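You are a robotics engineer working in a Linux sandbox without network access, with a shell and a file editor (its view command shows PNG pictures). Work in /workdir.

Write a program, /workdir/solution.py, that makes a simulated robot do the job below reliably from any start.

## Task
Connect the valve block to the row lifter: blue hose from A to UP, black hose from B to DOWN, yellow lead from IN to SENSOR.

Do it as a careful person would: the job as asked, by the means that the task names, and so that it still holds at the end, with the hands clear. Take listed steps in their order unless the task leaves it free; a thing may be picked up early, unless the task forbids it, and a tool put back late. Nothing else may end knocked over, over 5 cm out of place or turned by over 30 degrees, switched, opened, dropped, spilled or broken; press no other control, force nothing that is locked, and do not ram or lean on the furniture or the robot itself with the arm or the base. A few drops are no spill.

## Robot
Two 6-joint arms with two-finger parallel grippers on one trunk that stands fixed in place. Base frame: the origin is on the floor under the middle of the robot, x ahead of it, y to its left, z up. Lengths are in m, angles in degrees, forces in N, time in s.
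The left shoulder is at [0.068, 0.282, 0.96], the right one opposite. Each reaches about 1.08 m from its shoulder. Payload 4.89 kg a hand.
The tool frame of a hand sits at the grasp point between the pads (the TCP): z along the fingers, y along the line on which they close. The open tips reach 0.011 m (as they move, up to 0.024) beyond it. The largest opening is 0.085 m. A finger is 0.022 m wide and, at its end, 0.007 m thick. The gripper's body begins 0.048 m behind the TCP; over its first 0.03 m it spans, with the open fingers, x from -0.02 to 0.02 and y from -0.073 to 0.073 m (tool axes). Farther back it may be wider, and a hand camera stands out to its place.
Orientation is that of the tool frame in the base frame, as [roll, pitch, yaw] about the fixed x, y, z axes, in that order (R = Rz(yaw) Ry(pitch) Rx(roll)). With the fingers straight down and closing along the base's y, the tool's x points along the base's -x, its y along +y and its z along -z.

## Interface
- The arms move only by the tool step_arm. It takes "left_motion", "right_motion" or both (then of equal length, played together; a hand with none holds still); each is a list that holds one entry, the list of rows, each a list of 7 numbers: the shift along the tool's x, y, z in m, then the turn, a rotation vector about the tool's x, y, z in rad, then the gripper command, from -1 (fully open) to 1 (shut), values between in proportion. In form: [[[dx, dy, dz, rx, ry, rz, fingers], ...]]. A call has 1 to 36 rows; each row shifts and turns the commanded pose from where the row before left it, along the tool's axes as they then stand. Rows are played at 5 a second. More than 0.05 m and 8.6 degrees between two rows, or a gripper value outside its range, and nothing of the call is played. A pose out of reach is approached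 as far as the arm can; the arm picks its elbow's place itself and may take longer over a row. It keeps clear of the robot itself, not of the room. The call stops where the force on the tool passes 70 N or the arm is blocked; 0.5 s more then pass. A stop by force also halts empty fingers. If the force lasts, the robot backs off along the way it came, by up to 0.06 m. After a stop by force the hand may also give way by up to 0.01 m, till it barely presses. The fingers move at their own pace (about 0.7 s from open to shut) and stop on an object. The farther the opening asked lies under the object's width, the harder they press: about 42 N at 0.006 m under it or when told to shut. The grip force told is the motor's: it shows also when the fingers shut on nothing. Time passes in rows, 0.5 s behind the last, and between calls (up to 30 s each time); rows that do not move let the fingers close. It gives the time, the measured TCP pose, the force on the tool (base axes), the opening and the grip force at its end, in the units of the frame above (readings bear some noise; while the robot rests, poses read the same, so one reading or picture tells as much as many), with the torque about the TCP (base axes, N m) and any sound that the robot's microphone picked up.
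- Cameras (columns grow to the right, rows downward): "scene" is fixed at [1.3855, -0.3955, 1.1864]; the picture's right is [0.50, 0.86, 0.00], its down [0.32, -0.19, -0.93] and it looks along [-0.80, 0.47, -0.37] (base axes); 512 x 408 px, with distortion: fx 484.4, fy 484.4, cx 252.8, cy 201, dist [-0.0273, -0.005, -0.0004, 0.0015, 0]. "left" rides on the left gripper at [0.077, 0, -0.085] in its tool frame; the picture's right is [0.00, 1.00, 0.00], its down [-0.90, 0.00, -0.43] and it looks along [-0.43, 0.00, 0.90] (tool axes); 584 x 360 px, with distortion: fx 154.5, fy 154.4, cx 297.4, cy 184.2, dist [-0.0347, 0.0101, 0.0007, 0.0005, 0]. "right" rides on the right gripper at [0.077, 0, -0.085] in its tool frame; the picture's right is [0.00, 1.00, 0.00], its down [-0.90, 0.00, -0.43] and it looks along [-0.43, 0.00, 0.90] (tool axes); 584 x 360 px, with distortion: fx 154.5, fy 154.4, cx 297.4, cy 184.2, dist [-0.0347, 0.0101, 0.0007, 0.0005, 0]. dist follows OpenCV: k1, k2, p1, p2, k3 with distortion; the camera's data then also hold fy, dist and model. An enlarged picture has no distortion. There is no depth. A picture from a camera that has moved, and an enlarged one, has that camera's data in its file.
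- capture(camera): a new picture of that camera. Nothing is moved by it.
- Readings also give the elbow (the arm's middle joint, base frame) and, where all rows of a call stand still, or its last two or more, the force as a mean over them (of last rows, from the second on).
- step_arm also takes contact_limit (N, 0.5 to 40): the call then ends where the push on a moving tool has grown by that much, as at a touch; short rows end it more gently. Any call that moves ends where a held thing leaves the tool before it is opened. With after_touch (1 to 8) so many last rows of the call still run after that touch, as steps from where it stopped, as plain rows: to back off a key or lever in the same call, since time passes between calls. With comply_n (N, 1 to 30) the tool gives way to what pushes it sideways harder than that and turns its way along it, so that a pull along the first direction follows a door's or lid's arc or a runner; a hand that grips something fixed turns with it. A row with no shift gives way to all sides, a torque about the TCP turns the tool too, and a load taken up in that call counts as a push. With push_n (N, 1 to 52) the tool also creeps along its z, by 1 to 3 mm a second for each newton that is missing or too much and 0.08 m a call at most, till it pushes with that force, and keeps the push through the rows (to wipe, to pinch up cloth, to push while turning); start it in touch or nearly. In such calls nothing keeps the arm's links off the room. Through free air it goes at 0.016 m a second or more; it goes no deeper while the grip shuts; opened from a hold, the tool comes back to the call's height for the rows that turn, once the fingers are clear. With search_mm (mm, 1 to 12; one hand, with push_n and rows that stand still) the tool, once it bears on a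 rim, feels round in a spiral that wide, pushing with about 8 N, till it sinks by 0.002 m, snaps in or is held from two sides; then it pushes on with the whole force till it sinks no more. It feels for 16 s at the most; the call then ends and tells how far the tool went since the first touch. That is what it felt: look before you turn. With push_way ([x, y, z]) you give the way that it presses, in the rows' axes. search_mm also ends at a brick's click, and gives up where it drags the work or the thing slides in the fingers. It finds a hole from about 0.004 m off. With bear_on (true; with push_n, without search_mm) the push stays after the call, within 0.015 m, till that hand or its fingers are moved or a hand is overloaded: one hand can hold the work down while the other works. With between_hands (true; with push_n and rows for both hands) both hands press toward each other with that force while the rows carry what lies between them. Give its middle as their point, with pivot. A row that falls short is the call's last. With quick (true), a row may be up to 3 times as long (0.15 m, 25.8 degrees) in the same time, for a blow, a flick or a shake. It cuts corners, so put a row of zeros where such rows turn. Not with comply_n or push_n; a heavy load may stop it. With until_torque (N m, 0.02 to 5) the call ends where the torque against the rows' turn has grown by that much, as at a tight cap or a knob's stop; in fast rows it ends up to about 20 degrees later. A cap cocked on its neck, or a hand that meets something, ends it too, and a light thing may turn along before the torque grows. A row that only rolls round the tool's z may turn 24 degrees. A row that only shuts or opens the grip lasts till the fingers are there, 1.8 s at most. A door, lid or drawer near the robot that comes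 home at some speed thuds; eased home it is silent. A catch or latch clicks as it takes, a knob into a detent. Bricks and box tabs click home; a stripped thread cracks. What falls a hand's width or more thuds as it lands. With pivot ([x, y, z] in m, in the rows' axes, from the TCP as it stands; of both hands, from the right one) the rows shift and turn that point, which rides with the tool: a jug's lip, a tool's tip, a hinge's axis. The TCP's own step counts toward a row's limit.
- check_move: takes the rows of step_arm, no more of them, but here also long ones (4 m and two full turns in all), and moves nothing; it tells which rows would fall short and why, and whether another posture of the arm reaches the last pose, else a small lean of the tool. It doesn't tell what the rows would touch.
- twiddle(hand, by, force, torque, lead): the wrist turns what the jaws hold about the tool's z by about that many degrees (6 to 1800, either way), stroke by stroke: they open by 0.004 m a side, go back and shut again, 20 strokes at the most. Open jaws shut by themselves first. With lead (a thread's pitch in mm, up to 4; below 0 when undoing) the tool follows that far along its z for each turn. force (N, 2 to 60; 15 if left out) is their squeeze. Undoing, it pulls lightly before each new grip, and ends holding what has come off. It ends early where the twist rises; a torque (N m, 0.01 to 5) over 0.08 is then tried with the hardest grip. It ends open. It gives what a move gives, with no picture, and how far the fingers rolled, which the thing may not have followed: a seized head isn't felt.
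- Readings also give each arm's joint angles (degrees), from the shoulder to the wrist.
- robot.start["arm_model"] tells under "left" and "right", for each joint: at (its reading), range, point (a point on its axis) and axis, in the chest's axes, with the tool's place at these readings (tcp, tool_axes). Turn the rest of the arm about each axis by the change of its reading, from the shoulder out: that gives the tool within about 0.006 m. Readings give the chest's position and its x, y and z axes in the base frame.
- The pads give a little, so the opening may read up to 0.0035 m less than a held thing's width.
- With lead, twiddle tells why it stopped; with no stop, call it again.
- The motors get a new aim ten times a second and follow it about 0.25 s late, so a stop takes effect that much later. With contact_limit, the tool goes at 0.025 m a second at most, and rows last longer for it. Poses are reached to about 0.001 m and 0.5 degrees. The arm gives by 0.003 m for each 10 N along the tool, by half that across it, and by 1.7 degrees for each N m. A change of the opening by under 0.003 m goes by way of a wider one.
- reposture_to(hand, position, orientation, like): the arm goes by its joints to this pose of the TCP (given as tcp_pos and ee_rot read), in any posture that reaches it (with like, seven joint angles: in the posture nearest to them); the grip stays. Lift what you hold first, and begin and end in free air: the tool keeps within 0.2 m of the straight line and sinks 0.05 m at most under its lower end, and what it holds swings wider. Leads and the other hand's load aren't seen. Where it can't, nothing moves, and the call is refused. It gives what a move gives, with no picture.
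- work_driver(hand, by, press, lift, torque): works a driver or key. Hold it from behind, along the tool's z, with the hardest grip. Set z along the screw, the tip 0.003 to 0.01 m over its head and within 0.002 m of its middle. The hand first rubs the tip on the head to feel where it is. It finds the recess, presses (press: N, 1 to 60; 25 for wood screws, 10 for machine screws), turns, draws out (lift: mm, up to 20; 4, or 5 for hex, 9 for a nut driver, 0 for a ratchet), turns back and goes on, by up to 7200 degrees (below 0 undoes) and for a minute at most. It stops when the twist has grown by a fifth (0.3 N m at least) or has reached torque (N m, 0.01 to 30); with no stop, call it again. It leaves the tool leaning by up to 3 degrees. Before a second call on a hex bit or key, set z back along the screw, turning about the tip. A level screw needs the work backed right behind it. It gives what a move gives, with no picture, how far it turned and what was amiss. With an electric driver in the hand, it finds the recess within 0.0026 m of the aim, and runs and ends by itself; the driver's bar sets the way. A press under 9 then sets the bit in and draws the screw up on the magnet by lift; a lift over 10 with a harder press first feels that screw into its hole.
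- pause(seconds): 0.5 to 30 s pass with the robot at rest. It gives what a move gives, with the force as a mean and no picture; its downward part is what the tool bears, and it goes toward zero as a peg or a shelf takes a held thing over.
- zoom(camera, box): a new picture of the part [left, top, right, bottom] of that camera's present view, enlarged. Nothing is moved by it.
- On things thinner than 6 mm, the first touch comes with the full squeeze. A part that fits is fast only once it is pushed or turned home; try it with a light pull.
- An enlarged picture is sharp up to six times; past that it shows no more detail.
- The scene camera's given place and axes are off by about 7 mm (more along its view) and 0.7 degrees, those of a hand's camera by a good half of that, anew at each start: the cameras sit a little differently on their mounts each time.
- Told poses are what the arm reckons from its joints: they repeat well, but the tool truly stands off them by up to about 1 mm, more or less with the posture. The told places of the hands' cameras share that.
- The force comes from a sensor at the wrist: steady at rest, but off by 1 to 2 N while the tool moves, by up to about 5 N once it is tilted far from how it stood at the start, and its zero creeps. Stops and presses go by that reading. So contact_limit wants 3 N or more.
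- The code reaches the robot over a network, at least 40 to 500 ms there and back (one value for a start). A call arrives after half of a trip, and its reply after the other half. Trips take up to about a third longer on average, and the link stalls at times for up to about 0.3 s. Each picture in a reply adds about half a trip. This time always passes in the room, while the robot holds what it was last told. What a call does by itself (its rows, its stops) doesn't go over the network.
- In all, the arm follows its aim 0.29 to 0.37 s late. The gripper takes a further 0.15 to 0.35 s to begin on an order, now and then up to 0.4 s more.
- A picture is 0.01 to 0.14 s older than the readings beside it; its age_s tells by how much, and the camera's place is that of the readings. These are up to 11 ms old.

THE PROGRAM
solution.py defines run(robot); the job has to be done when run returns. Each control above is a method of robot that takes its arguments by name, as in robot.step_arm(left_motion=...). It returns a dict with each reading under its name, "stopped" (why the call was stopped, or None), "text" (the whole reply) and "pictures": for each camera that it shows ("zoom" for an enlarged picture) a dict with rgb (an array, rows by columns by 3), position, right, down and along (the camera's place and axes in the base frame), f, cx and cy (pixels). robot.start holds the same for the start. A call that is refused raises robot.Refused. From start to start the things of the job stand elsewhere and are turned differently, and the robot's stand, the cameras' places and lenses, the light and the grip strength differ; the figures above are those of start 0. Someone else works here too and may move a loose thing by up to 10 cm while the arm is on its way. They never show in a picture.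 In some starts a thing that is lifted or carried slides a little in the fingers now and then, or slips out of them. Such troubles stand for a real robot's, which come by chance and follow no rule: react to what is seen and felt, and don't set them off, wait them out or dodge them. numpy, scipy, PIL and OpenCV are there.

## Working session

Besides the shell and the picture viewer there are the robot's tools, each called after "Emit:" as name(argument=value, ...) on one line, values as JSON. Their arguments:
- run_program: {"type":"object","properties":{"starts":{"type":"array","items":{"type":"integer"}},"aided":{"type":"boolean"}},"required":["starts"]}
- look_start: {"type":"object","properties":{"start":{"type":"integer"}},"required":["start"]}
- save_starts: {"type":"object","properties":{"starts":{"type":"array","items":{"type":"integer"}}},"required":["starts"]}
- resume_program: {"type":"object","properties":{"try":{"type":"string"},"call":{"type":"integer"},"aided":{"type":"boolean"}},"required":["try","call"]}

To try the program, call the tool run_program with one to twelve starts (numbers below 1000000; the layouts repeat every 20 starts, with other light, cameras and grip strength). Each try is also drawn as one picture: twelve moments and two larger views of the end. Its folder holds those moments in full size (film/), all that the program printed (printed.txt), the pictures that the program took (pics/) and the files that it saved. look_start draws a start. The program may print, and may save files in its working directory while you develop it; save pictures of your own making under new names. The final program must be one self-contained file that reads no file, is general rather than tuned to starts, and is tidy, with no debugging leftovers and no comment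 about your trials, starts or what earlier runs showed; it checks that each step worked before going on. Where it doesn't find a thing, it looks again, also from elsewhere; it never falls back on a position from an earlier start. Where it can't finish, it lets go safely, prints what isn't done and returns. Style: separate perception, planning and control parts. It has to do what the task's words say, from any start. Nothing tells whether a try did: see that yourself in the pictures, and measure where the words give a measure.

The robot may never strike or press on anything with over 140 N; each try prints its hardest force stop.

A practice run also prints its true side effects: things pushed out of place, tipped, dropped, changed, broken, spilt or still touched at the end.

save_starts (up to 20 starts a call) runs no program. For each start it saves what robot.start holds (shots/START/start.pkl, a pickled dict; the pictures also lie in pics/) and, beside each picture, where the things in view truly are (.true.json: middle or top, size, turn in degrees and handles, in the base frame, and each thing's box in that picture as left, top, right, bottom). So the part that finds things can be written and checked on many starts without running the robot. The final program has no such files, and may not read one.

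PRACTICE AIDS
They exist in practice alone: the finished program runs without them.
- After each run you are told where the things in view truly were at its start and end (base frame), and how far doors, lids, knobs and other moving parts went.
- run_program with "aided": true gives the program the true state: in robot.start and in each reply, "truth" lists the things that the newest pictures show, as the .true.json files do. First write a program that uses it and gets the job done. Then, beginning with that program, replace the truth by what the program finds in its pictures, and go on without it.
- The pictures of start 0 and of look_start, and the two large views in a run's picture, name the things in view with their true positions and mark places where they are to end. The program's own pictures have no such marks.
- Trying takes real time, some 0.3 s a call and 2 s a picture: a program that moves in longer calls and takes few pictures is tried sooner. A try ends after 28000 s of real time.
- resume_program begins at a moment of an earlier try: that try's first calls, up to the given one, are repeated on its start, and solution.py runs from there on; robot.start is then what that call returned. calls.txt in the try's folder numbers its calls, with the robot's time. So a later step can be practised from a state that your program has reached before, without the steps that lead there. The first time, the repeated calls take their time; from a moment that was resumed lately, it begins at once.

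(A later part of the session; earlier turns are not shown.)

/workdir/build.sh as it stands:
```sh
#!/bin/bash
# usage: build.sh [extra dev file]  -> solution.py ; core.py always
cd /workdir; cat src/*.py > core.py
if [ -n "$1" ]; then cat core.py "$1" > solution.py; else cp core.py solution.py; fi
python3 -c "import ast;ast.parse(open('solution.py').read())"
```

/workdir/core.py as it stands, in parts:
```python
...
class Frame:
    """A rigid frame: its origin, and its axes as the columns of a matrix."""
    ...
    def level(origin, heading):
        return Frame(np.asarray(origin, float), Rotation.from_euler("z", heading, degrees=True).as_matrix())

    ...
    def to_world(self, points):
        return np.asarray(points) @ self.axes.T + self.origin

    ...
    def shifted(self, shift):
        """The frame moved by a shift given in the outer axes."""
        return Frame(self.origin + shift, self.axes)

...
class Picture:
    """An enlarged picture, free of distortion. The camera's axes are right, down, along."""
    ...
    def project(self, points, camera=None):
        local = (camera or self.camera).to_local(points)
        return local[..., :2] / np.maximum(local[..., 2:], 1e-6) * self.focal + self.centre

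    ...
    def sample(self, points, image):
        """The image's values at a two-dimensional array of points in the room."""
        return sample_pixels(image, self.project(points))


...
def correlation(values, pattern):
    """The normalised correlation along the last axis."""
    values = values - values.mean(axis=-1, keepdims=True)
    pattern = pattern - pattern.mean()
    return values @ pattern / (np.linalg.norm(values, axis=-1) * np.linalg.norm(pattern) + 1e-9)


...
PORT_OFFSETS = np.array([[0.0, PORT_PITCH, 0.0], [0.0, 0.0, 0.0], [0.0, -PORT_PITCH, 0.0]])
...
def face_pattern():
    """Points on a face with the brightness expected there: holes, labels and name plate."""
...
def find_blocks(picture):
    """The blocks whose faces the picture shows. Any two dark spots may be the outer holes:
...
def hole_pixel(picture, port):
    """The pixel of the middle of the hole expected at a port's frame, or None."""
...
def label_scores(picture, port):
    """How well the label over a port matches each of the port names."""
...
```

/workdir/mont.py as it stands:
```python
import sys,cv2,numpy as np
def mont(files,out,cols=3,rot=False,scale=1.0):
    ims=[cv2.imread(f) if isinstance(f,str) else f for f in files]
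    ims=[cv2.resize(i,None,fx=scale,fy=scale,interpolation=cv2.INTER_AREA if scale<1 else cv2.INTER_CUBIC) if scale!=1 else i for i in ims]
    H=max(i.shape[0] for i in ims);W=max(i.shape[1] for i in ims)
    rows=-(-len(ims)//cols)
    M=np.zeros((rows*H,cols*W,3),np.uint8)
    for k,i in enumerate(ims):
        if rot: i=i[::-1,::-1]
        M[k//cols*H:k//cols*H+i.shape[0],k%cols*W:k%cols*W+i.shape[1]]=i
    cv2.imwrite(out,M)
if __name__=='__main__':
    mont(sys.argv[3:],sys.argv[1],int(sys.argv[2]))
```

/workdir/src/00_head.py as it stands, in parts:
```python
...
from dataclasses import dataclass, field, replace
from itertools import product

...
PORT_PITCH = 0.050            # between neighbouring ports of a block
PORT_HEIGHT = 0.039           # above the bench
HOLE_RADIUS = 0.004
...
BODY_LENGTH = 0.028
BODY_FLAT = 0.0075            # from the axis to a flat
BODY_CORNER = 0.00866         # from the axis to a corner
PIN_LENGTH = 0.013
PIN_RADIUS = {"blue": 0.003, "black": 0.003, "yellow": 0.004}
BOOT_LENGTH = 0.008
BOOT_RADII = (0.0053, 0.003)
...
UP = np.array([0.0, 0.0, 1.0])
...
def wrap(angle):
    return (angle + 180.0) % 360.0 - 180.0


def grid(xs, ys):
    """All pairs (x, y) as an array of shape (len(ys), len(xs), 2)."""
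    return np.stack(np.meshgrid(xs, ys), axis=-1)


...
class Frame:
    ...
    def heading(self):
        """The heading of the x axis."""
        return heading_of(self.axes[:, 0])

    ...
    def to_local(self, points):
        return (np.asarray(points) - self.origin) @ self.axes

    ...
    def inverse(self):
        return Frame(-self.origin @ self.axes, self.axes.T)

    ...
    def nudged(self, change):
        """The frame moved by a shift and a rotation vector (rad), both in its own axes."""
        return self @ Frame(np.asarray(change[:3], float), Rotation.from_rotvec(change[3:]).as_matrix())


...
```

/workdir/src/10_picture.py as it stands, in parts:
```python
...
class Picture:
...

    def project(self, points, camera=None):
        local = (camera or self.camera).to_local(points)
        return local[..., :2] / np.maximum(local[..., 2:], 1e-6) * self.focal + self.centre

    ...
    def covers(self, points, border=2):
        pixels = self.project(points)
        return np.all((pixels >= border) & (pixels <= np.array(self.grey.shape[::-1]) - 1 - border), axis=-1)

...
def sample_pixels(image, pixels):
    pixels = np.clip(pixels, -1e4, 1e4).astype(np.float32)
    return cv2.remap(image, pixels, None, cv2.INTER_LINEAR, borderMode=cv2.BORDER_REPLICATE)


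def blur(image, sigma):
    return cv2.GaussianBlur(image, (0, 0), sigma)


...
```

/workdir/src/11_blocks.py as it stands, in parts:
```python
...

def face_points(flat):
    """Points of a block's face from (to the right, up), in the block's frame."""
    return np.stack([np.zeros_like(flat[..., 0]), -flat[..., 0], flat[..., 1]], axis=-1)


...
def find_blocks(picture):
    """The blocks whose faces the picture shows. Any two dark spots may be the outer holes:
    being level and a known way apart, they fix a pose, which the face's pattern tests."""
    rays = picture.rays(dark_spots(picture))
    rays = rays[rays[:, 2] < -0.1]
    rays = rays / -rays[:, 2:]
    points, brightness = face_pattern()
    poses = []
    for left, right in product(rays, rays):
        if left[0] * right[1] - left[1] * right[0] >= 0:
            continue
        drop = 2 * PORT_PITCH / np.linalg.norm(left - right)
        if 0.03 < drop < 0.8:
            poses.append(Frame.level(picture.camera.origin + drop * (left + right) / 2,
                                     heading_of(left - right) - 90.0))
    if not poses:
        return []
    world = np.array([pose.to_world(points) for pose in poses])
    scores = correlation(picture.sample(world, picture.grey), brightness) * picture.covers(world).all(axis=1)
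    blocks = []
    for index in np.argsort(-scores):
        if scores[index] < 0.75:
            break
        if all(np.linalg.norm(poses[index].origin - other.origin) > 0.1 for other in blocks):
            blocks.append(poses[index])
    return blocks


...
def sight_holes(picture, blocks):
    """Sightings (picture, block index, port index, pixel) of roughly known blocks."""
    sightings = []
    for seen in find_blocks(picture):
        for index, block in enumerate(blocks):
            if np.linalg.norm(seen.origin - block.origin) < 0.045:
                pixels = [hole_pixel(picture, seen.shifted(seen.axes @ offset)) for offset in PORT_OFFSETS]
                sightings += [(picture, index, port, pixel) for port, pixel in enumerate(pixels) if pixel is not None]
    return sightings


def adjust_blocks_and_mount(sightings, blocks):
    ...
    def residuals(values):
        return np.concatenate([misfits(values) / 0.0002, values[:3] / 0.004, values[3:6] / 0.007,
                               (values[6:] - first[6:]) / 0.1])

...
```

Emit:
run_program(starts=[0,1,2,4,8,11,12,19])

```text
start 0: the program crashed; ended at 21 s after 13 calls; force stops 0; side effects: none; picture: runs/006_start0/film.png
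truly, at the start (base frame, m): blue air hose middle [0.767, 0.051, 0.722]; blue hose plug middle [0.533, 0.103, 0.727], turned 53.0 degrees; blue hose plug middle [1.004, 0.078, 0.727], turned -59.0 degrees; black air hose middle [0.712, -0.031, 0.723]; black hose plug middle [0.476, 0.017, 0.727], turned 57.0 degrees; black hose plug middle [0.95, 0.004, 0.727], turned -58.0 degrees; yellow sensor lead middle [0.627, -0.01, 0.722]; yellow lead plug middle [0.403, -0.026, 0.727], turned 57.0 degrees; yellow lead plug middle [0.857, 0.058, 0.727], turned -59.0 degrees; hook-up chart middle [0.651, 0.364, 0.853], turned 12.0 degrees
truly, at the end (base frame, m): blue air hose middle [0.767, 0.051, 0.722]; blue hose plug middle [0.533, 0.103, 0.727], turned 53.0 degrees; blue hose plug middle [1.004, 0.078, 0.727], turned -59.0 degrees; black air hose middle [0.712, -0.031, 0.723]; black hose plug middle [0.476, 0.017, 0.727], turned 57.0 degrees; black hose plug middle [0.95, 0.004, 0.727], turned -58.0 degrees; yellow sensor lead middle [0.627, -0.01, 0.722]; yellow lead plug middle [0.403, -0.026, 0.727], turned 57.0 degrees; yellow lead plug middle [0.857, 0.058, 0.727], turned -59.0 degrees; hook-up chart middle [0.651, 0.364, 0.853], turned 12.0 degrees
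found [0.5333 0.1502 0.7556] 89.6
found [0.5335 0.1487 0.7577] 89.9
3 [-0.001 -0.072  0.13 ]
3 [ 0.034 -0.05   0.098]
3 [-0.035 -0.049  0.098]
3 [-0.001 -0.043  0.088]
mount [-0.5  -6.18 -2.19] [-0.45 -0.16 -0.02] rms 0.09 [([0.5334, 0.1459, 0.7578], 90.15)]
Traceback (most recent call last):
  File "solution.py", line 517, in run
    mid=Frame.level((blocks[0].origin+blocks[1].origin)/2-UP*PORT_HEIGHT,np.mean([b.heading for b in blocks]))
                                      ~~~~~~^^^
IndexError: list index out of range

start 1: the program ran to its end; ended at 52 s after 33 calls; force stops 0; side effects: none; picture: runs/006_start1/film.png
truly, at the start (base frame, m): blue air hose middle [0.508, -0.085, 0.722]; blue hose plug middle [0.407, 0.132, 0.727], turned 1.0 degrees; blue hose plug middle [0.675, -0.257, 0.727], turned -111.0 degrees; black air hose middle [0.58, 0.002, 0.722]; black hose plug middle [0.449, 0.202, 0.727], turned 9.0 degrees; black hose plug middle [0.77, -0.143, 0.727], turned -103.0 degrees; yellow sensor lead middle [0.644, -0.087, 0.723]; yellow lead plug middle [0.507, 0.109, 0.728], turned 11.0 degrees; yellow lead plug middle [0.836, -0.229, 0.727], turned -102.0 degrees; hook-up chart middle [0.806, 0.247, 0.853], turned -27.0 degrees
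truly, at the end (base frame, m): blue air hose middle [0.508, -0.085, 0.722]; blue hose plug middle [0.407, 0.132, 0.727], turned 1.0 degrees; blue hose plug middle [0.675, -0.257, 0.727], turned -111.0 degrees; black air hose middle [0.58, 0.002, 0.722]; black hose plug middle [0.449, 0.202, 0.727], turned 9.0 degrees; black hose plug middle [0.77, -0.143, 0.727], turned -103.0 degrees; yellow sensor lead middle [0.644, -0.087, 0.723]; yellow lead plug middle [0.507, 0.109, 0.728], turned 11.0 degrees; yellow lead plug middle [0.836, -0.229, 0.727], turned -102.0 degrees; new cartridge middle [1.046, -0.362, 0.768], turned -45.0 degrees; clogged cartridge middle [1.092, -0.315, 0.768], turned -45.0 degrees; cartridge rack middle [1.069, -0.338, 0.732], turned -45.0 degrees
found [0.591  0.1202 0.7525] 45.2
found [ 0.8168 -0.1059  0.7523] 45.1
found [ 0.7594 -0.0797  0.8529] 44.8
found [ 0.8167 -0.1056  0.7523] 45.1
found [ 0.758  -0.0798  0.8546] 44.8
found [0.5901 0.119  0.7547] 45.0
3 [-0.052 -0.051  0.129]
3 [-0.011 -0.059  0.098]
3 [-0.06  -0.01   0.098]
3 [-0.031 -0.03   0.088]
3 [-0.052 -0.051  0.129]
3 [-0.011 -0.059  0.098]
3 [-0.06  -0.01   0.098]
3 [-0.031 -0.03   0.088]
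3 [-0.052 -0.05   0.129]
0 [-0.012 -0.059  0.098]
3 [-0.06  -0.009  0.098]
3 [-0.031 -0.03   0.088]
mount [-1.05 -3.4  -8.57] [ 0.08 -0.12 -0.11] rms 0.102 [([0.587, 0.1135, 0.7572], 45.09), ([0.8134, -0.1123, 0.7571], 45.08), ([0.7594, -0.0797, 0.8529], 44.82)]

start 2: the program ran to its end; ended at 36 s after 25 calls; force stops 0; side effects: none; picture: runs/006_start2/film.png
truly, at the start (base frame, m): blue air hose middle [0.771, -0.108, 0.722]; blue hose plug middle [0.629, 0.084, 0.727], turned 12.0 degrees; blue hose plug middle [0.969, -0.243, 0.727], turned -100.0 degrees; black air hose middle [0.619, 0.074, 0.723]; black hose plug middle [0.51, 0.289, 0.727], turned 4.0 degrees; black hose plug middle [0.798, -0.084, 0.727], turned -108.0 degrees; yellow sensor lead middle [0.643, -0.032, 0.723]; yellow lead plug middle [0.489, 0.151, 0.727], turned 16.0 degrees; yellow lead plug middle [0.848, -0.156, 0.728], turned -97.0 degrees; hook-up chart middle [0.875, 0.272, 0.853], turned -48.0 degrees
truly, at the end (base frame, m): blue air hose middle [0.771, -0.108, 0.722]; blue hose plug middle [0.629, 0.084, 0.727], turned 12.0 degrees; blue hose plug middle [0.969, -0.243, 0.727], turned -100.0 degrees; black air hose middle [0.619, 0.074, 0.723]; black hose plug middle [0.51, 0.289, 0.727], turned 4.0 degrees; black hose plug middle [0.798, -0.084, 0.727], turned -108.0 degrees; yellow sensor lead middle [0.643, -0.032, 0.723]; yellow lead plug middle [0.489, 0.151, 0.727], turned 16.0 degrees; yellow lead plug middle [0.848, -0.156, 0.728], turned -97.0 degrees; new cartridge middle [1.081, -0.326, 0.768], turned -45.0 degrees; clogged cartridge middle [1.128, -0.28, 0.768], turned -45.0 degrees; cartridge rack middle [1.104, -0.303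, 0.732], turned -45.0 degrees
found [ 0.8481 -0.0813  0.7574] 44.7
found [0.6226 0.1453 0.7591] 44.7
found [ 0.8474 -0.0813  0.7583] 44.9
found [0.6228 0.1462 0.7589] 44.8
3 [-0.052 -0.051  0.129]
3 [-0.011 -0.06   0.097]
3 [-0.06  -0.01   0.097]
3 [-0.032 -0.031  0.088]
3 [-0.052 -0.051  0.129]
3 [-0.011 -0.06   0.097]
3 [-0.06  -0.01   0.097]
3 [-0.032 -0.031  0.088]
mount [1.21 1.34 2.44] [-0.14 -0.05 -0.3 ] rms 0.114 [([0.8505, -0.0763, 0.7588], 44.95), ([0.6243, 0.15, 0.7585], 44.93)]

start 4: the program ran to its end; ended at 44 s after 25 calls; force stops 0; side effects: none; picture: runs/006_start4/film.png
truly, at the start (base frame, m): blue air hose middle [0.517, -0.218, 0.722]; blue hose plug middle [0.382, -0.021, 0.727], turned 10.0 degrees; blue hose plug middle [0.709, -0.36, 0.727], turned -102.0 degrees; black air hose middle [0.481, -0.093, 0.722]; black hose plug middle [0.351, 0.108, 0.727], turned 8.0 degrees; black hose plug middle [0.669, -0.24, 0.727], turned -104.0 degrees; yellow sensor lead middle [0.56, 0.009, 0.722]; yellow lead plug middle [0.461, 0.226, 0.727], turned 0.0 degrees; yellow lead plug middle [0.725, -0.164, 0.727], turned -112.0 degrees; hook-up chart middle [0.854, 0.114, 0.853], turned -57.0 degrees; new cartridge middle [1.01, -0.397, 0.768], turned -45.0 degrees
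truly, at the end (base frame, m): blue air hose middle [0.517, -0.218, 0.722]; blue hose plug middle [0.382, -0.021, 0.727], turned 10.0 degrees; blue hose plug middle [0.709, -0.36, 0.727], turned -102.0 degrees; black air hose middle [0.481, -0.093, 0.722]; black hose plug middle [0.351, 0.108, 0.727], turned 8.0 degrees; black hose plug middle [0.669, -0.24, 0.727], turned -104.0 degrees; yellow sensor lead middle [0.56, 0.009, 0.722]; yellow lead plug middle [0.461, 0.226, 0.727], turned 0.0 degrees; yellow lead plug middle [0.725, -0.164, 0.727], turned -112.0 degrees; new cartridge middle [1.01, -0.397, 0.768], turned -45.0 degrees; clogged cartridge middle [1.057, -0.35, 0.768], turned -45.0 degrees; cartridge rack middle [1.034, -0.374, 0.732], turned -45.0 degrees; hook-up chart middle [0.854, 0.114, 0.853], turned -57.0 degrees
found [0.5545 0.076  0.755 ] 45.0
found [ 0.7789 -0.1515  0.7586] 45.1
found [ 0.779  -0.1513  0.7585] 45.1
found [0.5545 0.0758 0.7552] 45.2
3 [-0.052 -0.051  0.129]
3 [-0.011 -0.06   0.098]
3 [-0.06  -0.01   0.098]
3 [-0.031 -0.03   0.088]
3 [-0.052 -0.051  0.129]
3 [-0.011 -0.06   0.098]
3 [-0.06  -0.01   0.098]
3 [-0.031 -0.03   0.088]
mount [ 0.19 -0.27 -0.46] [0.02 0.18 0.21] rms 0.086 [([0.5526, 0.0775, 0.7567], 44.78), ([0.7788, -0.1487, 0.7566], 44.77)]

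start 8: the program ran to its end; ended at 38 s after 25 calls; force stops 0; side effects: none; picture: runs/006_start8/film.png
truly, at the start (base frame, m): blue air hose middle [0.592, 0.042, 0.725]; blue hose plug middle [0.456, 0.242, 0.727], turned 10.0 degrees; blue hose plug middle [0.787, -0.095, 0.727], turned -102.0 degrees; black air hose middle [0.612, -0.074, 0.722]; black hose plug middle [0.486, 0.13, 0.727], turned 7.0 degrees; black hose plug middle [0.797, -0.225, 0.727], turned -105.0 degrees; yellow sensor lead middle [0.676, -0.035, 0.722]; yellow lead plug middle [0.546, 0.166, 0.727], turned 8.0 degrees; yellow lead plug middle [0.864, -0.183, 0.727], turned -104.0 degrees; hook-up chart middle [0.914, 0.161, 0.853], turned -59.0 degrees
truly, at the end (base frame, m): blue air hose middle [0.592, 0.042, 0.725]; blue hose plug middle [0.456, 0.242, 0.727], turned 10.0 degrees; blue hose plug middle [0.787, -0.095, 0.727], turned -102.0 degrees; black air hose middle [0.612, -0.074, 0.722]; black hose plug middle [0.486, 0.13, 0.727], turned 7.0 degrees; black hose plug middle [0.797, -0.225, 0.727], turned -105.0 degrees; yellow sensor lead middle [0.676, -0.035, 0.722]; yellow lead plug middle [0.546, 0.166, 0.727], turned 8.0 degrees; yellow lead plug middle [0.864, -0.183, 0.727], turned -104.0 degrees; new cartridge middle [1.081, -0.326, 0.768], turned -45.0 degrees; hook-up chart middle [0.914, 0.161, 0.853], turned -59.0 degrees; clogged cartridge middle [1.128, -0.28, 0.768], turned -45.0 degrees; cartridge rack middle [1.104, -0.303, 0.732], turned -45.0 degrees
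found [0.6217 0.148  0.7637] 45.5
found [ 0.8455 -0.0774  0.7676] 45.8
found [ 0.8505 -0.0763  0.7634] 45.4
found [0.6221 0.1488 0.7629] 45.6
3 [-0.051 -0.052  0.129]
3 [-0.009 -0.06   0.098]
3 [-0.06  -0.012  0.098]
3 [-0.03  -0.032  0.088]
3 [-0.05  -0.053  0.129]
3 [-0.009 -0.06   0.098]
3 [-0.06  -0.012  0.098]
3 [-0.03  -0.032  0.088]
mount [-0.99 -0.77  5.02] [0.07 0.04 0.41] rms 0.095 [([0.6244, 0.1497, 0.7583], 44.96), ([0.8506, -0.0767, 0.7584], 44.96)]

start 11: the program ran to its end; ended at 49 s after 33 calls; force stops 0; side effects: none; picture: runs/006_start11/film.png
truly, at the start (base frame, m): blue air hose middle [0.568, -0.077, 0.722]; blue hose plug middle [0.472, 0.142, 0.727], turned 3.0 degrees; blue hose plug middle [0.714, -0.257, 0.727], turned -109.0 degrees; black air hose middle [0.533, -0.088, 0.723]; black hose plug middle [0.365, 0.084, 0.727], turned 27.0 degrees; black hose plug middle [0.743, -0.151, 0.727], turned -63.0 degrees; yellow sensor lead middle [0.62, -0.085, 0.723]; yellow lead plug middle [0.437, 0.056, 0.727], turned 22.0 degrees; yellow lead plug middle [0.823, -0.207, 0.727], turned -104.0 degrees; hook-up chart middle [0.927, 0.198, 0.853], turned -47.0 degrees
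truly, at the end (base frame, m): blue air hose middle [0.568, -0.077, 0.722]; blue hose plug middle [0.472, 0.142, 0.727], turned 3.0 degrees; blue hose plug middle [0.714, -0.257, 0.727], turned -109.0 degrees; black air hose middle [0.533, -0.088, 0.723]; black hose plug middle [0.365, 0.084, 0.727], turned 27.0 degrees; black hose plug middle [0.743, -0.151, 0.727], turned -63.0 degrees; yellow sensor lead middle [0.62, -0.085, 0.723]; yellow lead plug middle [0.437, 0.056, 0.727], turned 22.0 degrees; yellow lead plug middle [0.823, -0.207, 0.727], turned -104.0 degrees; new cartridge middle [1.081, -0.397, 0.768], turned -45.0 degrees; clogged cartridge middle [1.128, -0.35, 0.768], turned -45.0 degrees; cartridge rack middle [1.104, -0.374, 0.732], turned -45.0 degrees
found [ 0.8504 -0.1535  0.751 ] 44.7
found [0.6226 0.0735 0.7538] 44.7
found [ 0.8227 -0.1558  0.8525] 44.9
found [ 0.8466 -0.1537  0.7549] 45.0
found [ 0.8231 -0.1557  0.8522] 44.5
found [0.6227 0.0736 0.7536] 44.5
3 [-0.052 -0.05   0.13 ]
3 [-0.011 -0.059  0.098]
3 [-0.059 -0.009  0.098]
3 [-0.031 -0.03   0.088]
3 [-0.052 -0.05   0.13 ]
3 [-0.011 -0.059  0.098]
3 [-0.059 -0.009  0.098]
3 [-0.031 -0.03   0.088]
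0 [-0.051 -0.05   0.13 ]
0 [-0.011 -0.059  0.098]
0 [-0.059 -0.01   0.098]
3 [-0.031 -0.03   0.088]
mount [ 1.94  0.76 -1.6 ] [-0.44  0.1  -0.28] rms 0.09 [([0.8489, -0.148, 0.7577], 45.03), ([0.6226, 0.0782, 0.7577], 45.01), ([0.8227, -0.1558, 0.8525], 44.9)]

start 12: the program ran to its end; ended at 43 s after 25 calls; force stops 0; side effects: none; picture: runs/006_start12/film.png
truly, at the start (base frame, m): blue air hose middle [0.686, -0.104, 0.723]; blue hose plug middle [0.588, 0.115, 0.727], turned 1.0 degrees; blue hose plug middle [0.847, -0.271, 0.727], turned -103.0 degrees; black air hose middle [0.637, -0.077, 0.722]; black hose plug middle [0.496, 0.123, 0.727], turned 26.0 degrees; black hose plug middle [0.817, -0.206, 0.727], turned -84.0 degrees; yellow sensor lead middle [0.568, -0.035, 0.724]; yellow lead plug middle [0.389, 0.128, 0.727], turned 29.0 degrees; yellow lead plug middle [0.787, -0.12, 0.728], turned -82.0 degrees; hook-up chart middle [0.872, 0.231, 0.853], turned -35.0 degrees
truly, at the end (base frame, m): blue air hose middle [0.686, -0.104, 0.723]; blue hose plug middle [0.588, 0.115, 0.727], turned 1.0 degrees; blue hose plug middle [0.847, -0.271, 0.727], turned -103.0 degrees; black air hose middle [0.637, -0.077, 0.722]; black hose plug middle [0.496, 0.123, 0.727], turned 26.0 degrees; black hose plug middle [0.817, -0.206, 0.727], turned -84.0 degrees; yellow sensor lead middle [0.568, -0.035, 0.724]; yellow lead plug middle [0.389, 0.128, 0.727], turned 29.0 degrees; yellow lead plug middle [0.787, -0.12, 0.728], turned -82.0 degrees; new cartridge middle [1.081, -0.326, 0.768], turned -45.0 degrees; clogged cartridge middle [1.128, -0.28, 0.768], turned -45.0 degrees; cartridge rack middle [1.104, -0.303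, 0.732], turned -45.0 degrees; hook-up chart middle [0.872, 0.231, 0.853], turned -35.0 degrees
found [ 0.8509 -0.0778  0.7657] 45.4
found [0.623  0.1475 0.7653] 45.7
found [ 0.8521 -0.0775  0.7647] 45.2
found [0.6218 0.146  0.7679] 45.4
3 [-0.051 -0.051  0.129]
3 [-0.011 -0.059  0.098]
3 [-0.059 -0.01   0.098]
3 [-0.031 -0.03   0.088]
3 [-0.051 -0.051  0.129]
3 [-0.01  -0.059  0.098]
3 [-0.059 -0.011  0.098]
3 [-0.031 -0.031  0.088]
mount [ 1.24 -7.51  7.87] [-0.33  0.04  0.11] rms 0.105 [([0.8493, -0.0774, 0.7577], 45.22), ([0.6232, 0.1489, 0.7577], 45.22)]

start 19: the program ran to its end; ended at 38 s after 25 calls; force stops 0; side effects: none; picture: runs/006_start19/film.png
truly, at the start (base frame, m): blue air hose middle [0.562, 0.005, 0.723]; blue hose plug middle [0.383, 0.163, 0.727], turned 24.0 degrees; blue hose plug middle [0.783, -0.075, 0.728], turned -80.0 degrees; black air hose middle [0.597, -0.086, 0.723]; black hose plug middle [0.451, 0.102, 0.728], turned 13.0 degrees; black hose plug middle [0.798, -0.216, 0.727], turned -98.0 degrees; yellow sensor lead middle [0.694, -0.059, 0.722]; yellow lead plug middle [0.544, 0.126, 0.727], turned 15.0 degrees; yellow lead plug middle [0.896, -0.187, 0.727], turned -98.0 degrees; hook-up chart middle [0.848, 0.257, 0.853], turned -48.0 degrees
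truly, at the end (base frame, m): blue air hose middle [0.562, 0.005, 0.723]; blue hose plug middle [0.383, 0.163, 0.727], turned 24.0 degrees; blue hose plug middle [0.783, -0.075, 0.728], turned -80.0 degrees; black air hose middle [0.597, -0.086, 0.723]; black hose plug middle [0.451, 0.102, 0.728], turned 13.0 degrees; black hose plug middle [0.798, -0.216, 0.727], turned -98.0 degrees; yellow sensor lead middle [0.694, -0.059, 0.722]; yellow lead plug middle [0.544, 0.126, 0.727], turned 15.0 degrees; yellow lead plug middle [0.896, -0.187, 0.727], turned -98.0 degrees; new cartridge middle [1.081, -0.326, 0.768], turned -45.0 degrees; clogged cartridge middle [1.128, -0.28, 0.768], turned -45.0 degrees; cartridge rack middle [1.104, -0.303, 0.732], turned -45.0 degrees
found [0.6279 0.1451 0.765 ] 45.3
found [ 0.8545 -0.0803  0.7664] 45.4
found [ 0.8538 -0.0802  0.767 ] 45.6
found [0.628  0.1456 0.7645] 45.4
3 [-0.052 -0.051  0.129]
3 [-0.011 -0.06   0.098]
3 [-0.061 -0.01   0.098]
3 [-0.032 -0.031  0.088]
3 [-0.052 -0.052  0.129]
3 [-0.011 -0.06   0.098]
3 [-0.061 -0.01   0.098]
3 [-0.032 -0.031  0.088]
mount [ 2.22 -2.12  4.51] [0.28 0.29 0.08] rms 0.058 [([0.6247, 0.1486, 0.7586], 45.22), ([0.8509, -0.0779, 0.7584], 45.24)]
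```

```bash
cd /workdir && cat > ld.py <<'EOF'
from core import *
import pickle
from mont import mont
def load(run):
    d=pickle.load(open(f'runs/{run}/log.pkl','rb'))
    return [(k,Picture(rgb.astype('f4'),Frame(o,a),f,c,d['e'])) for k,rgb,o,a,f,c in d['log']],[Frame.level(o,h) for o,h in d['blocks']]
def bgr(p): return np.ascontiguousarray(p.rgb[:,:,::-1].astype('u1'))
EOF
python3 -c "
from ld import *
ims=[]
for s in (1,11):
    L,B=load(f'006_start{s}')
    p=L[0][1]; im=bgr(p)
    for b in find_blocks(p):
        w=b.to_world(face_pattern()[0])[None]
        print(b.origin,correlation(p.sample(w,p.grey),face_pattern()[1]),[hole_pixel(p,b.shifted(b.axes@o)) is not None for o in PORT_OFFSETS],[label_scores(p,b.shifted(b.axes@o)).max().round(2) for o in PORT_OFFSETS])
        for q in p.project(b.to_world(PORT_OFFSETS)): cv2.circle(im,tuple(int(x) for x in q),5,(0,0,255))
    ims.append(im)
ims.append(cv2.imread('runs/006_start0/pics/'+sorted(x for x in __import__('os').listdir('runs/006_start0/pics') if 'zoom.png' in x)[1]))
for s in (1,2,12):
    L,B=load(f'006_start{s}'); ims+=[bgr(p) for k,p in L if k=='map']
mont(ims,'v/a.png',3,rot=True,scale=0.9)
"
```

```text
[0.58678538 0.1130218  0.75654747] [0.96265236] [True, True, True] [np.float64(0.77), np.float64(0.36), np.float64(0.67)]
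[ 0.81190143 -0.11329651  0.75822023] [0.94870176] [True, True, True] [np.float64(0.63), np.float64(0.68), np.float64(-0.1)]
[ 0.7544772  -0.0869028   0.85851426] [0.77861939] [False, False, False] [np.float64(-0.31), np.float64(0.25), np.float64(0.18)]
[ 0.85093207 -0.14849629  0.75589852] [0.96104133] [True, True, True] [np.float64(0.25), np.float64(0.25), np.float64(-0.18)]
[0.62238484 0.07734265 0.7577687 ] [0.94891025] [True, True, True] [np.float64(0.84), np.float64(0.26), np.float64(0.51)]
[ 0.82248145 -0.15145409  0.85724854] [0.8015029] [False, False, False] [np.float64(-0.06), np.float64(0.02), np.float64(0.07)]
```

View /workdir/v/a.png

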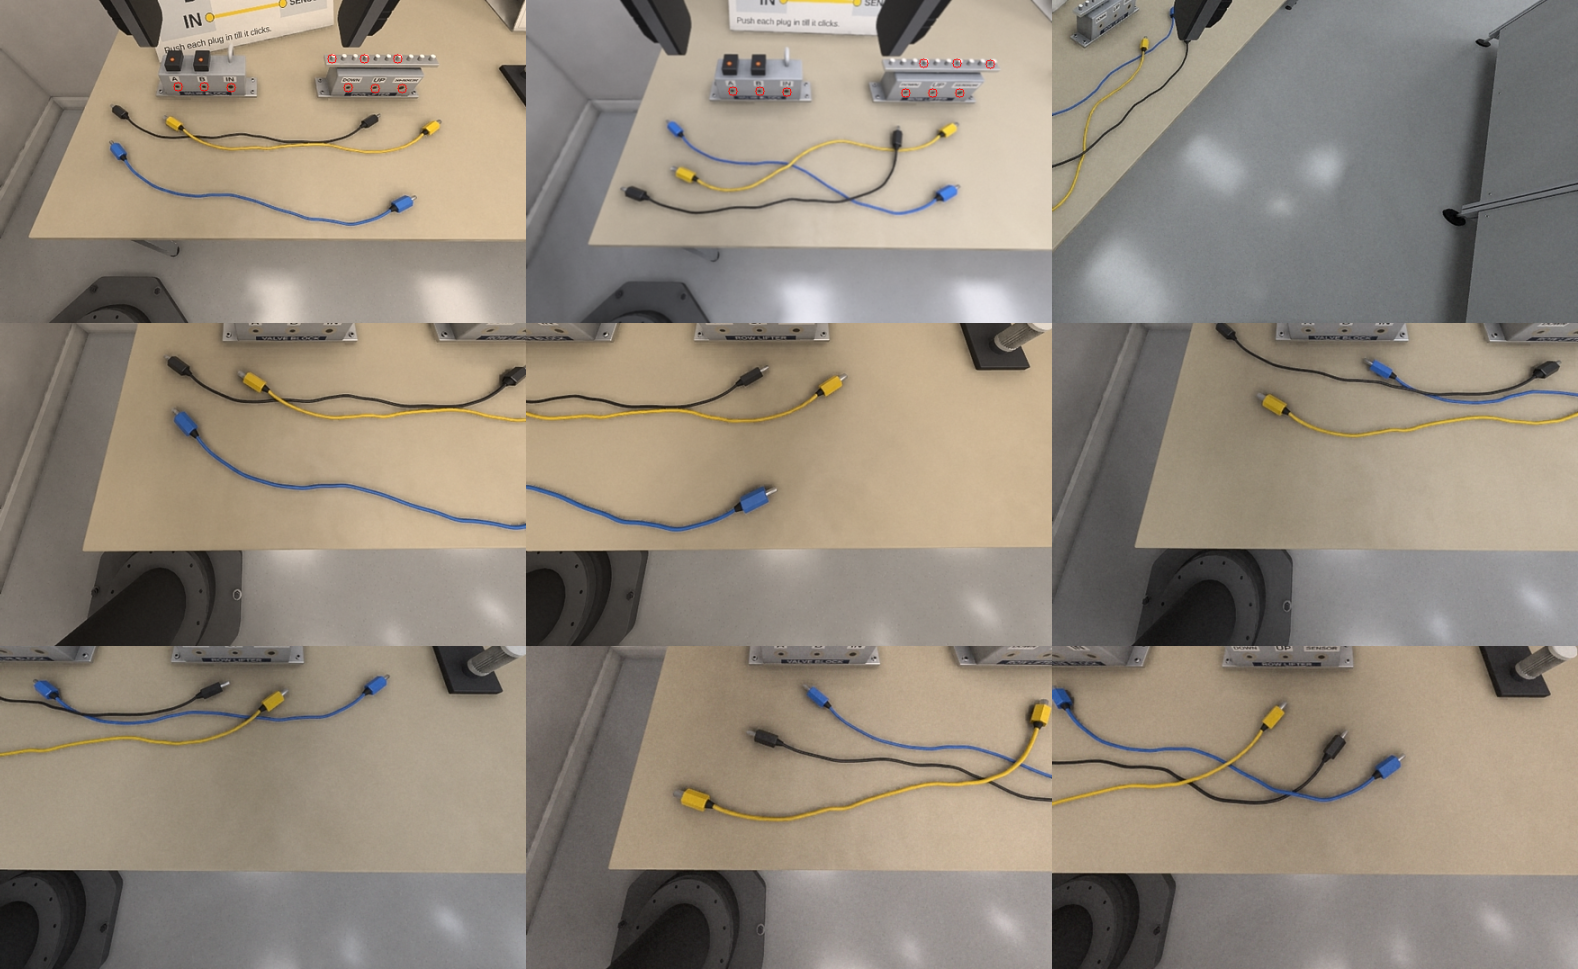

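```bash
cd /workdir/src && python3 - <<'EOF'
s=open('11_blocks.py').read()
s=s.replace('''    for index in np.argsort(-scores):
        if scores[index] < 0.75:
            break
        if all(np.linalg.norm(poses[index].origin - other.origin) > 0.1 for other in blocks):
            blocks.append(poses[index])
    return blocks
''','''    for index in np.argsort(-scores)[:np.count_nonzero(scores > 0.8)]:
        pose = poses[index]
        if (all(np.linalg.norm(pose.origin - other.origin) > 0.1 for other in blocks)
                and sum(hole_pixel(picture, port) is not None for port in ports_of(pose)) >= 2):
            blocks.append(pose)
    return blocks
''')
s=s.replace('''def face_points(flat):''','''def ports_of(block):
    """The frames of a block's ports, from left to right."""
    return [Frame(origin, block.axes) for origin in block.to_world(PORT_OFFSETS)]


def face_points(flat):''')
s=s.replace("pixels = [hole_pixel(picture, seen.shifted(seen.axes @ offset)) for offset in PORT_OFFSETS]","pixels = [hole_pixel(picture, port) for port in ports_of(seen)]")
s=s.replace("values[:3] / 0.004","values[:3] / 0.005")
open('11_blocks.py','w').write(s)
s=open('00_head.py').read()
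s=s.replace("PORT_HEIGHT = 0.039","PORT_HEIGHT = 0.038")
open('00_head.py','w').write(s)
EOF
cat > 12_plugs.py <<'EOF'
# -- Leads and plugs. The bench's frame lies between the blocks, with their axes. --------

def colour_masks(picture, bench):
    """How blue, yellow and black each pixel is (0 to 1), judged against the bench's colour."""
    points = bench.to_world(np.dstack([grid(np.arange(-0.2, -0.02, 0.004), np.arange(-0.4, 0.4, 0.004)),
                                       np.zeros((200, 45))]))
    smooth = blur(picture.rgb, 0.7)
    seen = picture.sample(points, smooth)[picture.covers(points)]
    if len(seen) < 100:
        seen = smooth.reshape(-1, 3)
    ratio = (smooth + 4) / (np.median(seen[seen.sum(axis=1) >= np.median(seen.sum(axis=1))], axis=0) + 4)
    blueness = (ratio[..., 2] - ratio[..., 0]) / (ratio[..., 2] + ratio[..., 0] + 0.25)
    masks = {"blue": np.clip((blueness - 0.22) / 0.14, 0, 1), "yellow": np.clip((-blueness - 0.18) / 0.14, 0, 1)}
    masks["black"] = np.clip((0.52 - ratio[..., 1]) / 0.14, 0, 1) * (1 - masks["blue"]) * (1 - masks["yellow"])
    return masks


def bench_points(bench, low, high, step, height):
    """A grid of points at a height over the bench, between two corners in its frame."""
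    flat = grid(np.arange(low[0], high[0], step), np.arange(low[1], high[1], step))
    return bench.to_world(np.dstack([flat, np.full(flat.shape[:2], height)]))


def plug_pattern(picture, masks, colour, origins, headings):
    """How much like a lying plug of a colour the picture looks, for every origin and heading."""
    def share(mask, xs, ys):
        local = np.array([(x, y, 0.0) for x in xs for y in ys])
        offsets = np.array([Frame.level(np.zeros(3), heading).to_world(local) for heading in headings])
        points = origins[:, None, None] + offsets
        return picture.sample(points.reshape(len(origins), -1, 3), mask).reshape(points.shape[:3]).mean(axis=2)

    own = masks[colour]
    body = share(own, np.linspace(-0.025, -0.003, 5), (-0.006, 0.0, 0.006))
    beside = share(own, np.linspace(-0.03, 0.002, 5), (-0.0135, 0.0135))
    ahead = share(own, (0.007, 0.011, 0.016), (-0.005, 0.0, 0.005))
    shoulders = share(own, (-0.036, -0.041), (-0.0075, 0.0075))
    boot = share(masks["black"], (-0.0325, -0.035), (-0.0015, 0.0015))
    cable = share(own, (-0.04, -0.044, -0.048), (0.0,))
    return 0.6 * body + 0.25 * boot + 0.15 * cable - 0.5 * beside - 0.3 * ahead - 0.2 * shoulders


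def find_plugs(picture, bench, colour, hidden):
    """The plugs of a colour that lie on the bench, as (score, frame), the best first.
    `hidden` tells for points on the bench whether something known stands in front of them."""
    masks = colour_masks(picture, bench)
    step = 0.002
    points = bench_points(bench, (-0.45, -0.65), (0.15, 0.65), step, BODY_FLAT)
    filled = blur(picture.sample(points, masks[colour]) * picture.covers(points), 0.004 / step)
    labels, count = ndimage.label(filled > 0.7)
    headings = np.arange(0.0, 360.0, 10.0)
    shifts = np.dstack([grid(*[np.arange(-0.022, 0.0221, 0.002)] * 2), np.zeros((23, 23))]).reshape(-1, 3)
    plugs = []
    for label in range(1, count + 1):
        blob = points[labels == label]
        middle = blob.mean(axis=0)
        if len(blob) * step ** 2 > 0.0012 or hidden(middle):
            continue
        scores = plug_pattern(picture, masks, colour, middle + shifts, headings)
        place, turn = np.unravel_index(np.argmax(scores), scores.shape)
        if scores[place, turn] > 0.55:
            plugs.append((float(scores[place, turn]), Frame.level(middle + shifts[place], headings[turn])))
    return sorted(plugs, key=lambda plug: -plug[0])


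class Solid:
    """A convex solid round the plug's axis, given by rings (x, radius)."""

    def __init__(self, rings, sides):
        angles = np.arange(sides) * 2 * np.pi / sides
        corners = np.array([[(x, radius * np.cos(angle), radius * np.sin(angle)) for angle in angles] for x, radius in rings])
        following = np.roll(corners, -1, axis=1)
        walls = np.cross(following[:-1] - corners[:-1], corners[1:] - corners[:-1])
        walls /= np.linalg.norm(walls, axis=-1, keepdims=True)
        self.round = sides > 6
        self.corners, self.following, self.walls = corners, following, walls
        self.normals = np.vstack([walls.reshape(-1, 3), [[-1, 0, 0], [1, 0, 0]]])
        self.offsets = np.concatenate([np.sum(walls * corners[:-1], axis=-1).ravel(), [-rings[0][0], rings[-1][0]]])

    def edges(self, eye):
        """The edges that may show from a point, as (start, end, is on the outline)."""
        facing = self.normals @ eye > self.offsets
        walls = facing[:-2].reshape(self.walls.shape[:2])
        bands = np.vstack([np.full(walls.shape[1], facing[-2]), walls, np.full(walls.shape[1], facing[-1])])
        across = zip(self.corners.reshape(-1, 3), self.following.reshape(-1, 3), (bands[:-1] != bands[1:]).ravel())
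        along = zip(self.corners[:-1].reshape(-1, 3), self.corners[1:].reshape(-1, 3),
                    (walls != np.roll(walls, 1, axis=1)).ravel())
        return list(across) + [edge for edge in along if edge[2] or not self.round]

    def hides(self, points, eye):
        slopes = (points - eye) @ self.normals.T
        shares = (self.offsets - self.normals @ eye) / np.where(np.abs(slopes) < 1e-12, 1e-12, slopes)
        enter = np.where(slopes < 0, shares, -np.inf).max(axis=-1)
        leave = np.where(slopes >= 0, shares, np.inf).min(axis=-1)
        return (enter < leave) & (enter < 0.998)


def plug_solids(colour):
    bevel = 0.0008
    body = Solid([(-BODY_LENGTH, BODY_CORNER - bevel), (-BODY_LENGTH + bevel, BODY_CORNER),
                  (-bevel, BODY_CORNER), (0.0, BODY_CORNER - bevel)], 6)
    boot = Solid([(-BODY_LENGTH - BOOT_LENGTH, BOOT_RADII[1]), (-BODY_LENGTH, BOOT_RADII[0])], 20)
    radius = PIN_RADIUS[colour]
    pin = Solid([(0.0, radius), (PIN_LENGTH - bevel, radius), (PIN_LENGTH, radius - bevel)], 20)
    return body, boot, pin


def plug_edges(solids, eye, spacing=0.001):
    """Points on the plug's visible edges, the edges' directions there, and weights."""
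    points, tangents, weights = [], [], []
    for solid, trust in zip(solids, (1.0, 0.6, 0.4)):
        for start, end, outline in solid.edges(eye):
            length = np.linalg.norm(end - start)
            count = max(1, round(length / spacing))
            ring = abs(end[0] - start[0]) < 1e-9
            points.append(start + (np.arange(count)[:, None] + 0.5) / count * (end - start))
            tangents.append(np.tile((end - start) / length, (count, 1)))
            weights.append(np.full(count, trust * length / count * (1.0 if outline else 0.35 if ring else 0.7)))
    points, tangents, weights = np.vstack(points), np.vstack(tangents), np.concatenate(weights)
    shown = ~np.any([solid.hides(points, eye) for solid in solids], axis=0)
    return points[shown], tangents[shown], weights[shown]


def edge_field(picture):
    """Per pixel the edge's strength times (cos, sin) of twice its normal's angle. Strong and
    faint edges count alike, as long as they stand out from the grain."""
    log = blur(np.log(picture.rgb + 25.0), 1.1)
    gx, gy = cv2.Sobel(log, cv2.CV_32F, 1, 0), cv2.Sobel(log, cv2.CV_32F, 0, 1)
    xx, xy, yy = (gx * gx).sum(axis=2), (gx * gy).sum(axis=2), (gy * gy).sum(axis=2)
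    power = xx + yy
    scale = ndimage.maximum_filter(power, size=5) + 6 * np.median(power)
    return np.dstack([xx - yy, 2 * xy]) / scale[..., None]


def fit_plug(views, colour, guess, spread, doubt):
    """Fits a plug's edges to pictures by annealed sampling. `views` pairs each picture with the
    frame in which the guess is meant; `spread` is how far to search and `doubt` how far the
    guess may well be off, both as for Frame.nudged. Returns (match from 0 to 1, frame)."""
    random = np.random.default_rng(0)
    solids = plug_solids(colour)
    cameras = [(picture, (base @ guess).inverse() @ picture.camera) for picture, base in views]

    def matches(changes, mean, softness):
        turns = Rotation.from_rotvec(changes[:, 3:]).as_matrix()
        current = Frame(np.zeros(3), np.eye(3)).nudged(mean)
        total = np.zeros(len(changes))
        for picture, camera in cameras:
            points, tangents, weights = plug_edges(solids, current.to_local(camera.origin))
            flat = (picture.project(current.to_world(points + 1e-4 * tangents), camera)
                    - picture.project(current.to_world(points), camera))
            weights = weights * np.linalg.norm(flat, axis=1)
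            angle = 2 * np.arctan2(flat[:, 0], -flat[:, 1])
            pixels = picture.project(points @ turns.transpose(0, 2, 1) + changes[:, None, :3], camera)
            sigma = softness * picture.focal / np.linalg.norm(camera.origin)
            field = sample_pixels(blur(picture.edges, sigma) * np.hypot(1, sigma / 0.9) if sigma else picture.edges, pixels)
            agreement = np.clip(field[..., 0] * np.cos(angle) + field[..., 1] * np.sin(angle), 0, 1)
            total += agreement @ weights / weights.sum()
        return total / len(cameras)

    mean, covariance = np.zeros(6), np.diag(np.square(spread))
    for softness in (0.0009, 0.0007, 0.0005, 0.0004, 0.0003, 0.0002, 0.00015, 0.0001, 0, 0, 0, 0, 0, 0):
        changes = random.multivariate_normal(mean, covariance, 900)
        worth = matches(changes, mean, softness) - 0.006 * np.sum(np.square(changes / doubt), axis=1)
        best = changes[np.argsort(-worth)[:45]]
        mean, covariance = best.mean(axis=0), 0.25 * covariance + np.cov(best.T)
    return float(matches(mean[None], mean, 0)[0]), guess.nudged(mean)


EOF
python3 - <<'EOF'
s=open('/workdir/src/10_picture.py').read()
s=s.replace('''    def project(self, points, camera=None):''','''    @cached_property
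    def edges(self):
        return edge_field(self)

    def project(self, points, camera=None):''')
open('/workdir/src/10_picture.py','w').write(s)
s=open('/workdir/src/00_head.py').read()
s=s.replace("from itertools import product","from functools import cached_property\nfrom itertools import product")
open('/workdir/src/00_head.py','w').write(s)
EOF
cd /workdir && ./build.sh && cat >> ld.py <<'EOF'
W=Frame(np.zeros(3),np.eye(3))
def draw(im,p,plug,colour,col=(0,0,255),k=1):
    pts,_,w=plug_edges(plug_solids(colour),plug.to_local(p.camera.origin))
    for q in p.project(plug.to_world(pts)): cv2.circle(im,(int(((q[0]+.5)*k-.5)*8),int(((q[1]+.5)*k-.5)*8)),4,col,-1,cv2.LINE_AA,3)
    return im
def truth(s):
    import json
    T={}
    for c in ['scene','left','right']:
        for t in json.load(open(f'shots/{s%20}/pics/000_{c}.true.json'))['things']:
            if 'plug' in t['name']: T[tuple(t['centre'])]=t
    return list(T.values())
EOF
cat > t3.py <<'EOF'
from ld import *
import time
for s in (1,2,4,8,11,12,19):
    L,B=load(f'006_start{s}'); B=B[:2]
    bench=Frame.level((B[0].origin+B[1].origin)/2-UP*PORT_HEIGHT,B[0].heading)
    T=truth(s); out=[]
    for k,p in L:
        if k!='map': continue
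        for c in ('blue','black','yellow'):
            t0=time.time()
            for sc,f in find_plugs(p,bench,c,lambda x:False):
                m,g=fit_plug([(p,W)],c,f,[.002,.002,.0001,.01,.01,.1],[.004,.004,.0002,.02,.02,.2])
                mid=g.to_world([-0.0117,0,0]); t=min((t for t in T if t['name'].startswith(c)),key=lambda t:np.linalg.norm(mid-t['centre']))
                out.append(f"{c[:3]} {sc:.2f} {m:.2f} d{np.linalg.norm((mid-t['centre'])[:2])*1000:.1f} a{wrap(g.heading-t['yaw']-90):.0f}")
    print(s,' | '.join(out),round(time.time()-t0,2))
EOF
python3 t3.py
```

```text
Traceback (most recent call last):
  File "/workdir/t3.py", line 11, in <module>
    for sc,f in find_plugs(p,bench,c,lambda x:False):
                ~~~~~~~~~~^^^^^^^^^^^^^^^^^^^^^^^^^^
  File "/workdir/core.py", line 398, in find_plugs
    masks = colour_masks(picture, bench)
  File "/workdir/core.py", line 358, in colour_masks
    points = bench.to_world(np.dstack([grid(np.arange(-0.2, -0.02, 0.004), np.arange(-0.4, 0.4, 0.004)),
                            ~~~~~~~~~^^^^^^^^^^^^^^^^^^^^^^^^^^^^^^^^^^^^^^^^^^^^^^^^^^^^^^^^^^^^^^^^^^^
ValueError: all the input array dimensions except for the concatenation axis must match exactly, but along dimension 1, the array at index 0 has size 46 and the array at index 1 has size 45
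```

```bash
cd /workdir && python3 - <<'EOF'
s=open('src/12_plugs.py').read()
a=s.index("    points = bench.to_world(np.dstack([grid(np.arange(-0.2"); b=s.index("    smooth = blur(picture.rgb")
s=s[:a]+"    points = bench_points(bench, (-0.2, -0.4), (-0.02, 0.4), 0.004, 0.0)\n"+s[b:]
open('src/12_plugs.py','w').write(s)
EOF
./build.sh; python3 t3.py
```

```text
1 blu 1.00 0.52 d2.8 a0 | bla 1.00 0.49 d2.6 a1 | bla 0.88 0.38 d2.2 a-0 | yel 0.96 0.55 d2.2 a1 | blu 1.00 0.54 d1.7 a-0 | bla 0.99 0.55 d2.4 a-0 | yel 0.98 0.49 d1.5 a1 0.32
2 blu 0.93 0.56 d1.5 a0 | bla 0.88 0.46 d1.0 a-0 | bla 0.88 0.39 d1.3 a-0 | yel 0.93 0.50 d1.8 a-0 | blu 0.98 0.52 d2.4 a-0 | blu 0.97 0.50 d0.2 a0 | bla 0.94 0.52 d1.1 a-1 | yel 0.95 0.47 d0.2 a-1 0.32
4 blu 0.97 0.56 d2.3 a-1 | bla 1.00 0.49 d2.1 a1 | yel 0.95 0.46 d3.7 a0 | blu 1.00 0.51 d2.1 a-1 | bla 1.00 0.45 d1.8 a0 | yel 0.94 0.51 d2.7 a-0 0.42
8 blu 0.98 0.50 d2.4 a-0 | blu 0.97 0.49 d0.9 a1 | bla 0.95 0.45 d2.0 a0 | yel 0.93 0.54 d1.8 a1 | blu 0.96 0.54 d0.5 a0 | bla 0.93 0.55 d0.3 a1 | yel 0.97 0.46 d0.7 a1 0.35
11 blu 0.95 0.50 d3.1 a0 | bla 0.99 0.54 d1.6 a-0 | bla 0.99 0.44 d2.1 a-2 | bla 0.69 0.35 d110.6 a178 | yel 0.98 0.50 d1.9 a0 | blu 0.98 0.51 d1.5 a-0 | bla 0.96 0.55 d2.0 a-1 | yel 0.94 0.49 d2.2 a1 0.34
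12 blu 0.96 0.57 d2.8 a0 | bla 0.97 0.49 d2.7 a1 | yel 1.00 0.52 d2.4 a1 | yel 0.97 0.49 d1.4 a0 | blu 0.99 0.50 d1.3 a0 | blu 0.87 0.40 d4.1 a-0 | bla 0.97 0.49 d1.6 a-0 | yel 0.97 0.49 d2.7 a-0 0.35
19 blu 0.99 0.52 d1.3 a1 | blu 0.96 0.54 d3.4 a1 | bla 1.00 0.44 d2.6 a0 | yel 0.91 0.55 d2.5 a-0 | blu 0.96 0.54 d1.5 a-1 | bla 0.89 0.53 d1.4 a-1 | yel 0.89 0.49 d1.4 a-0 0.45
```

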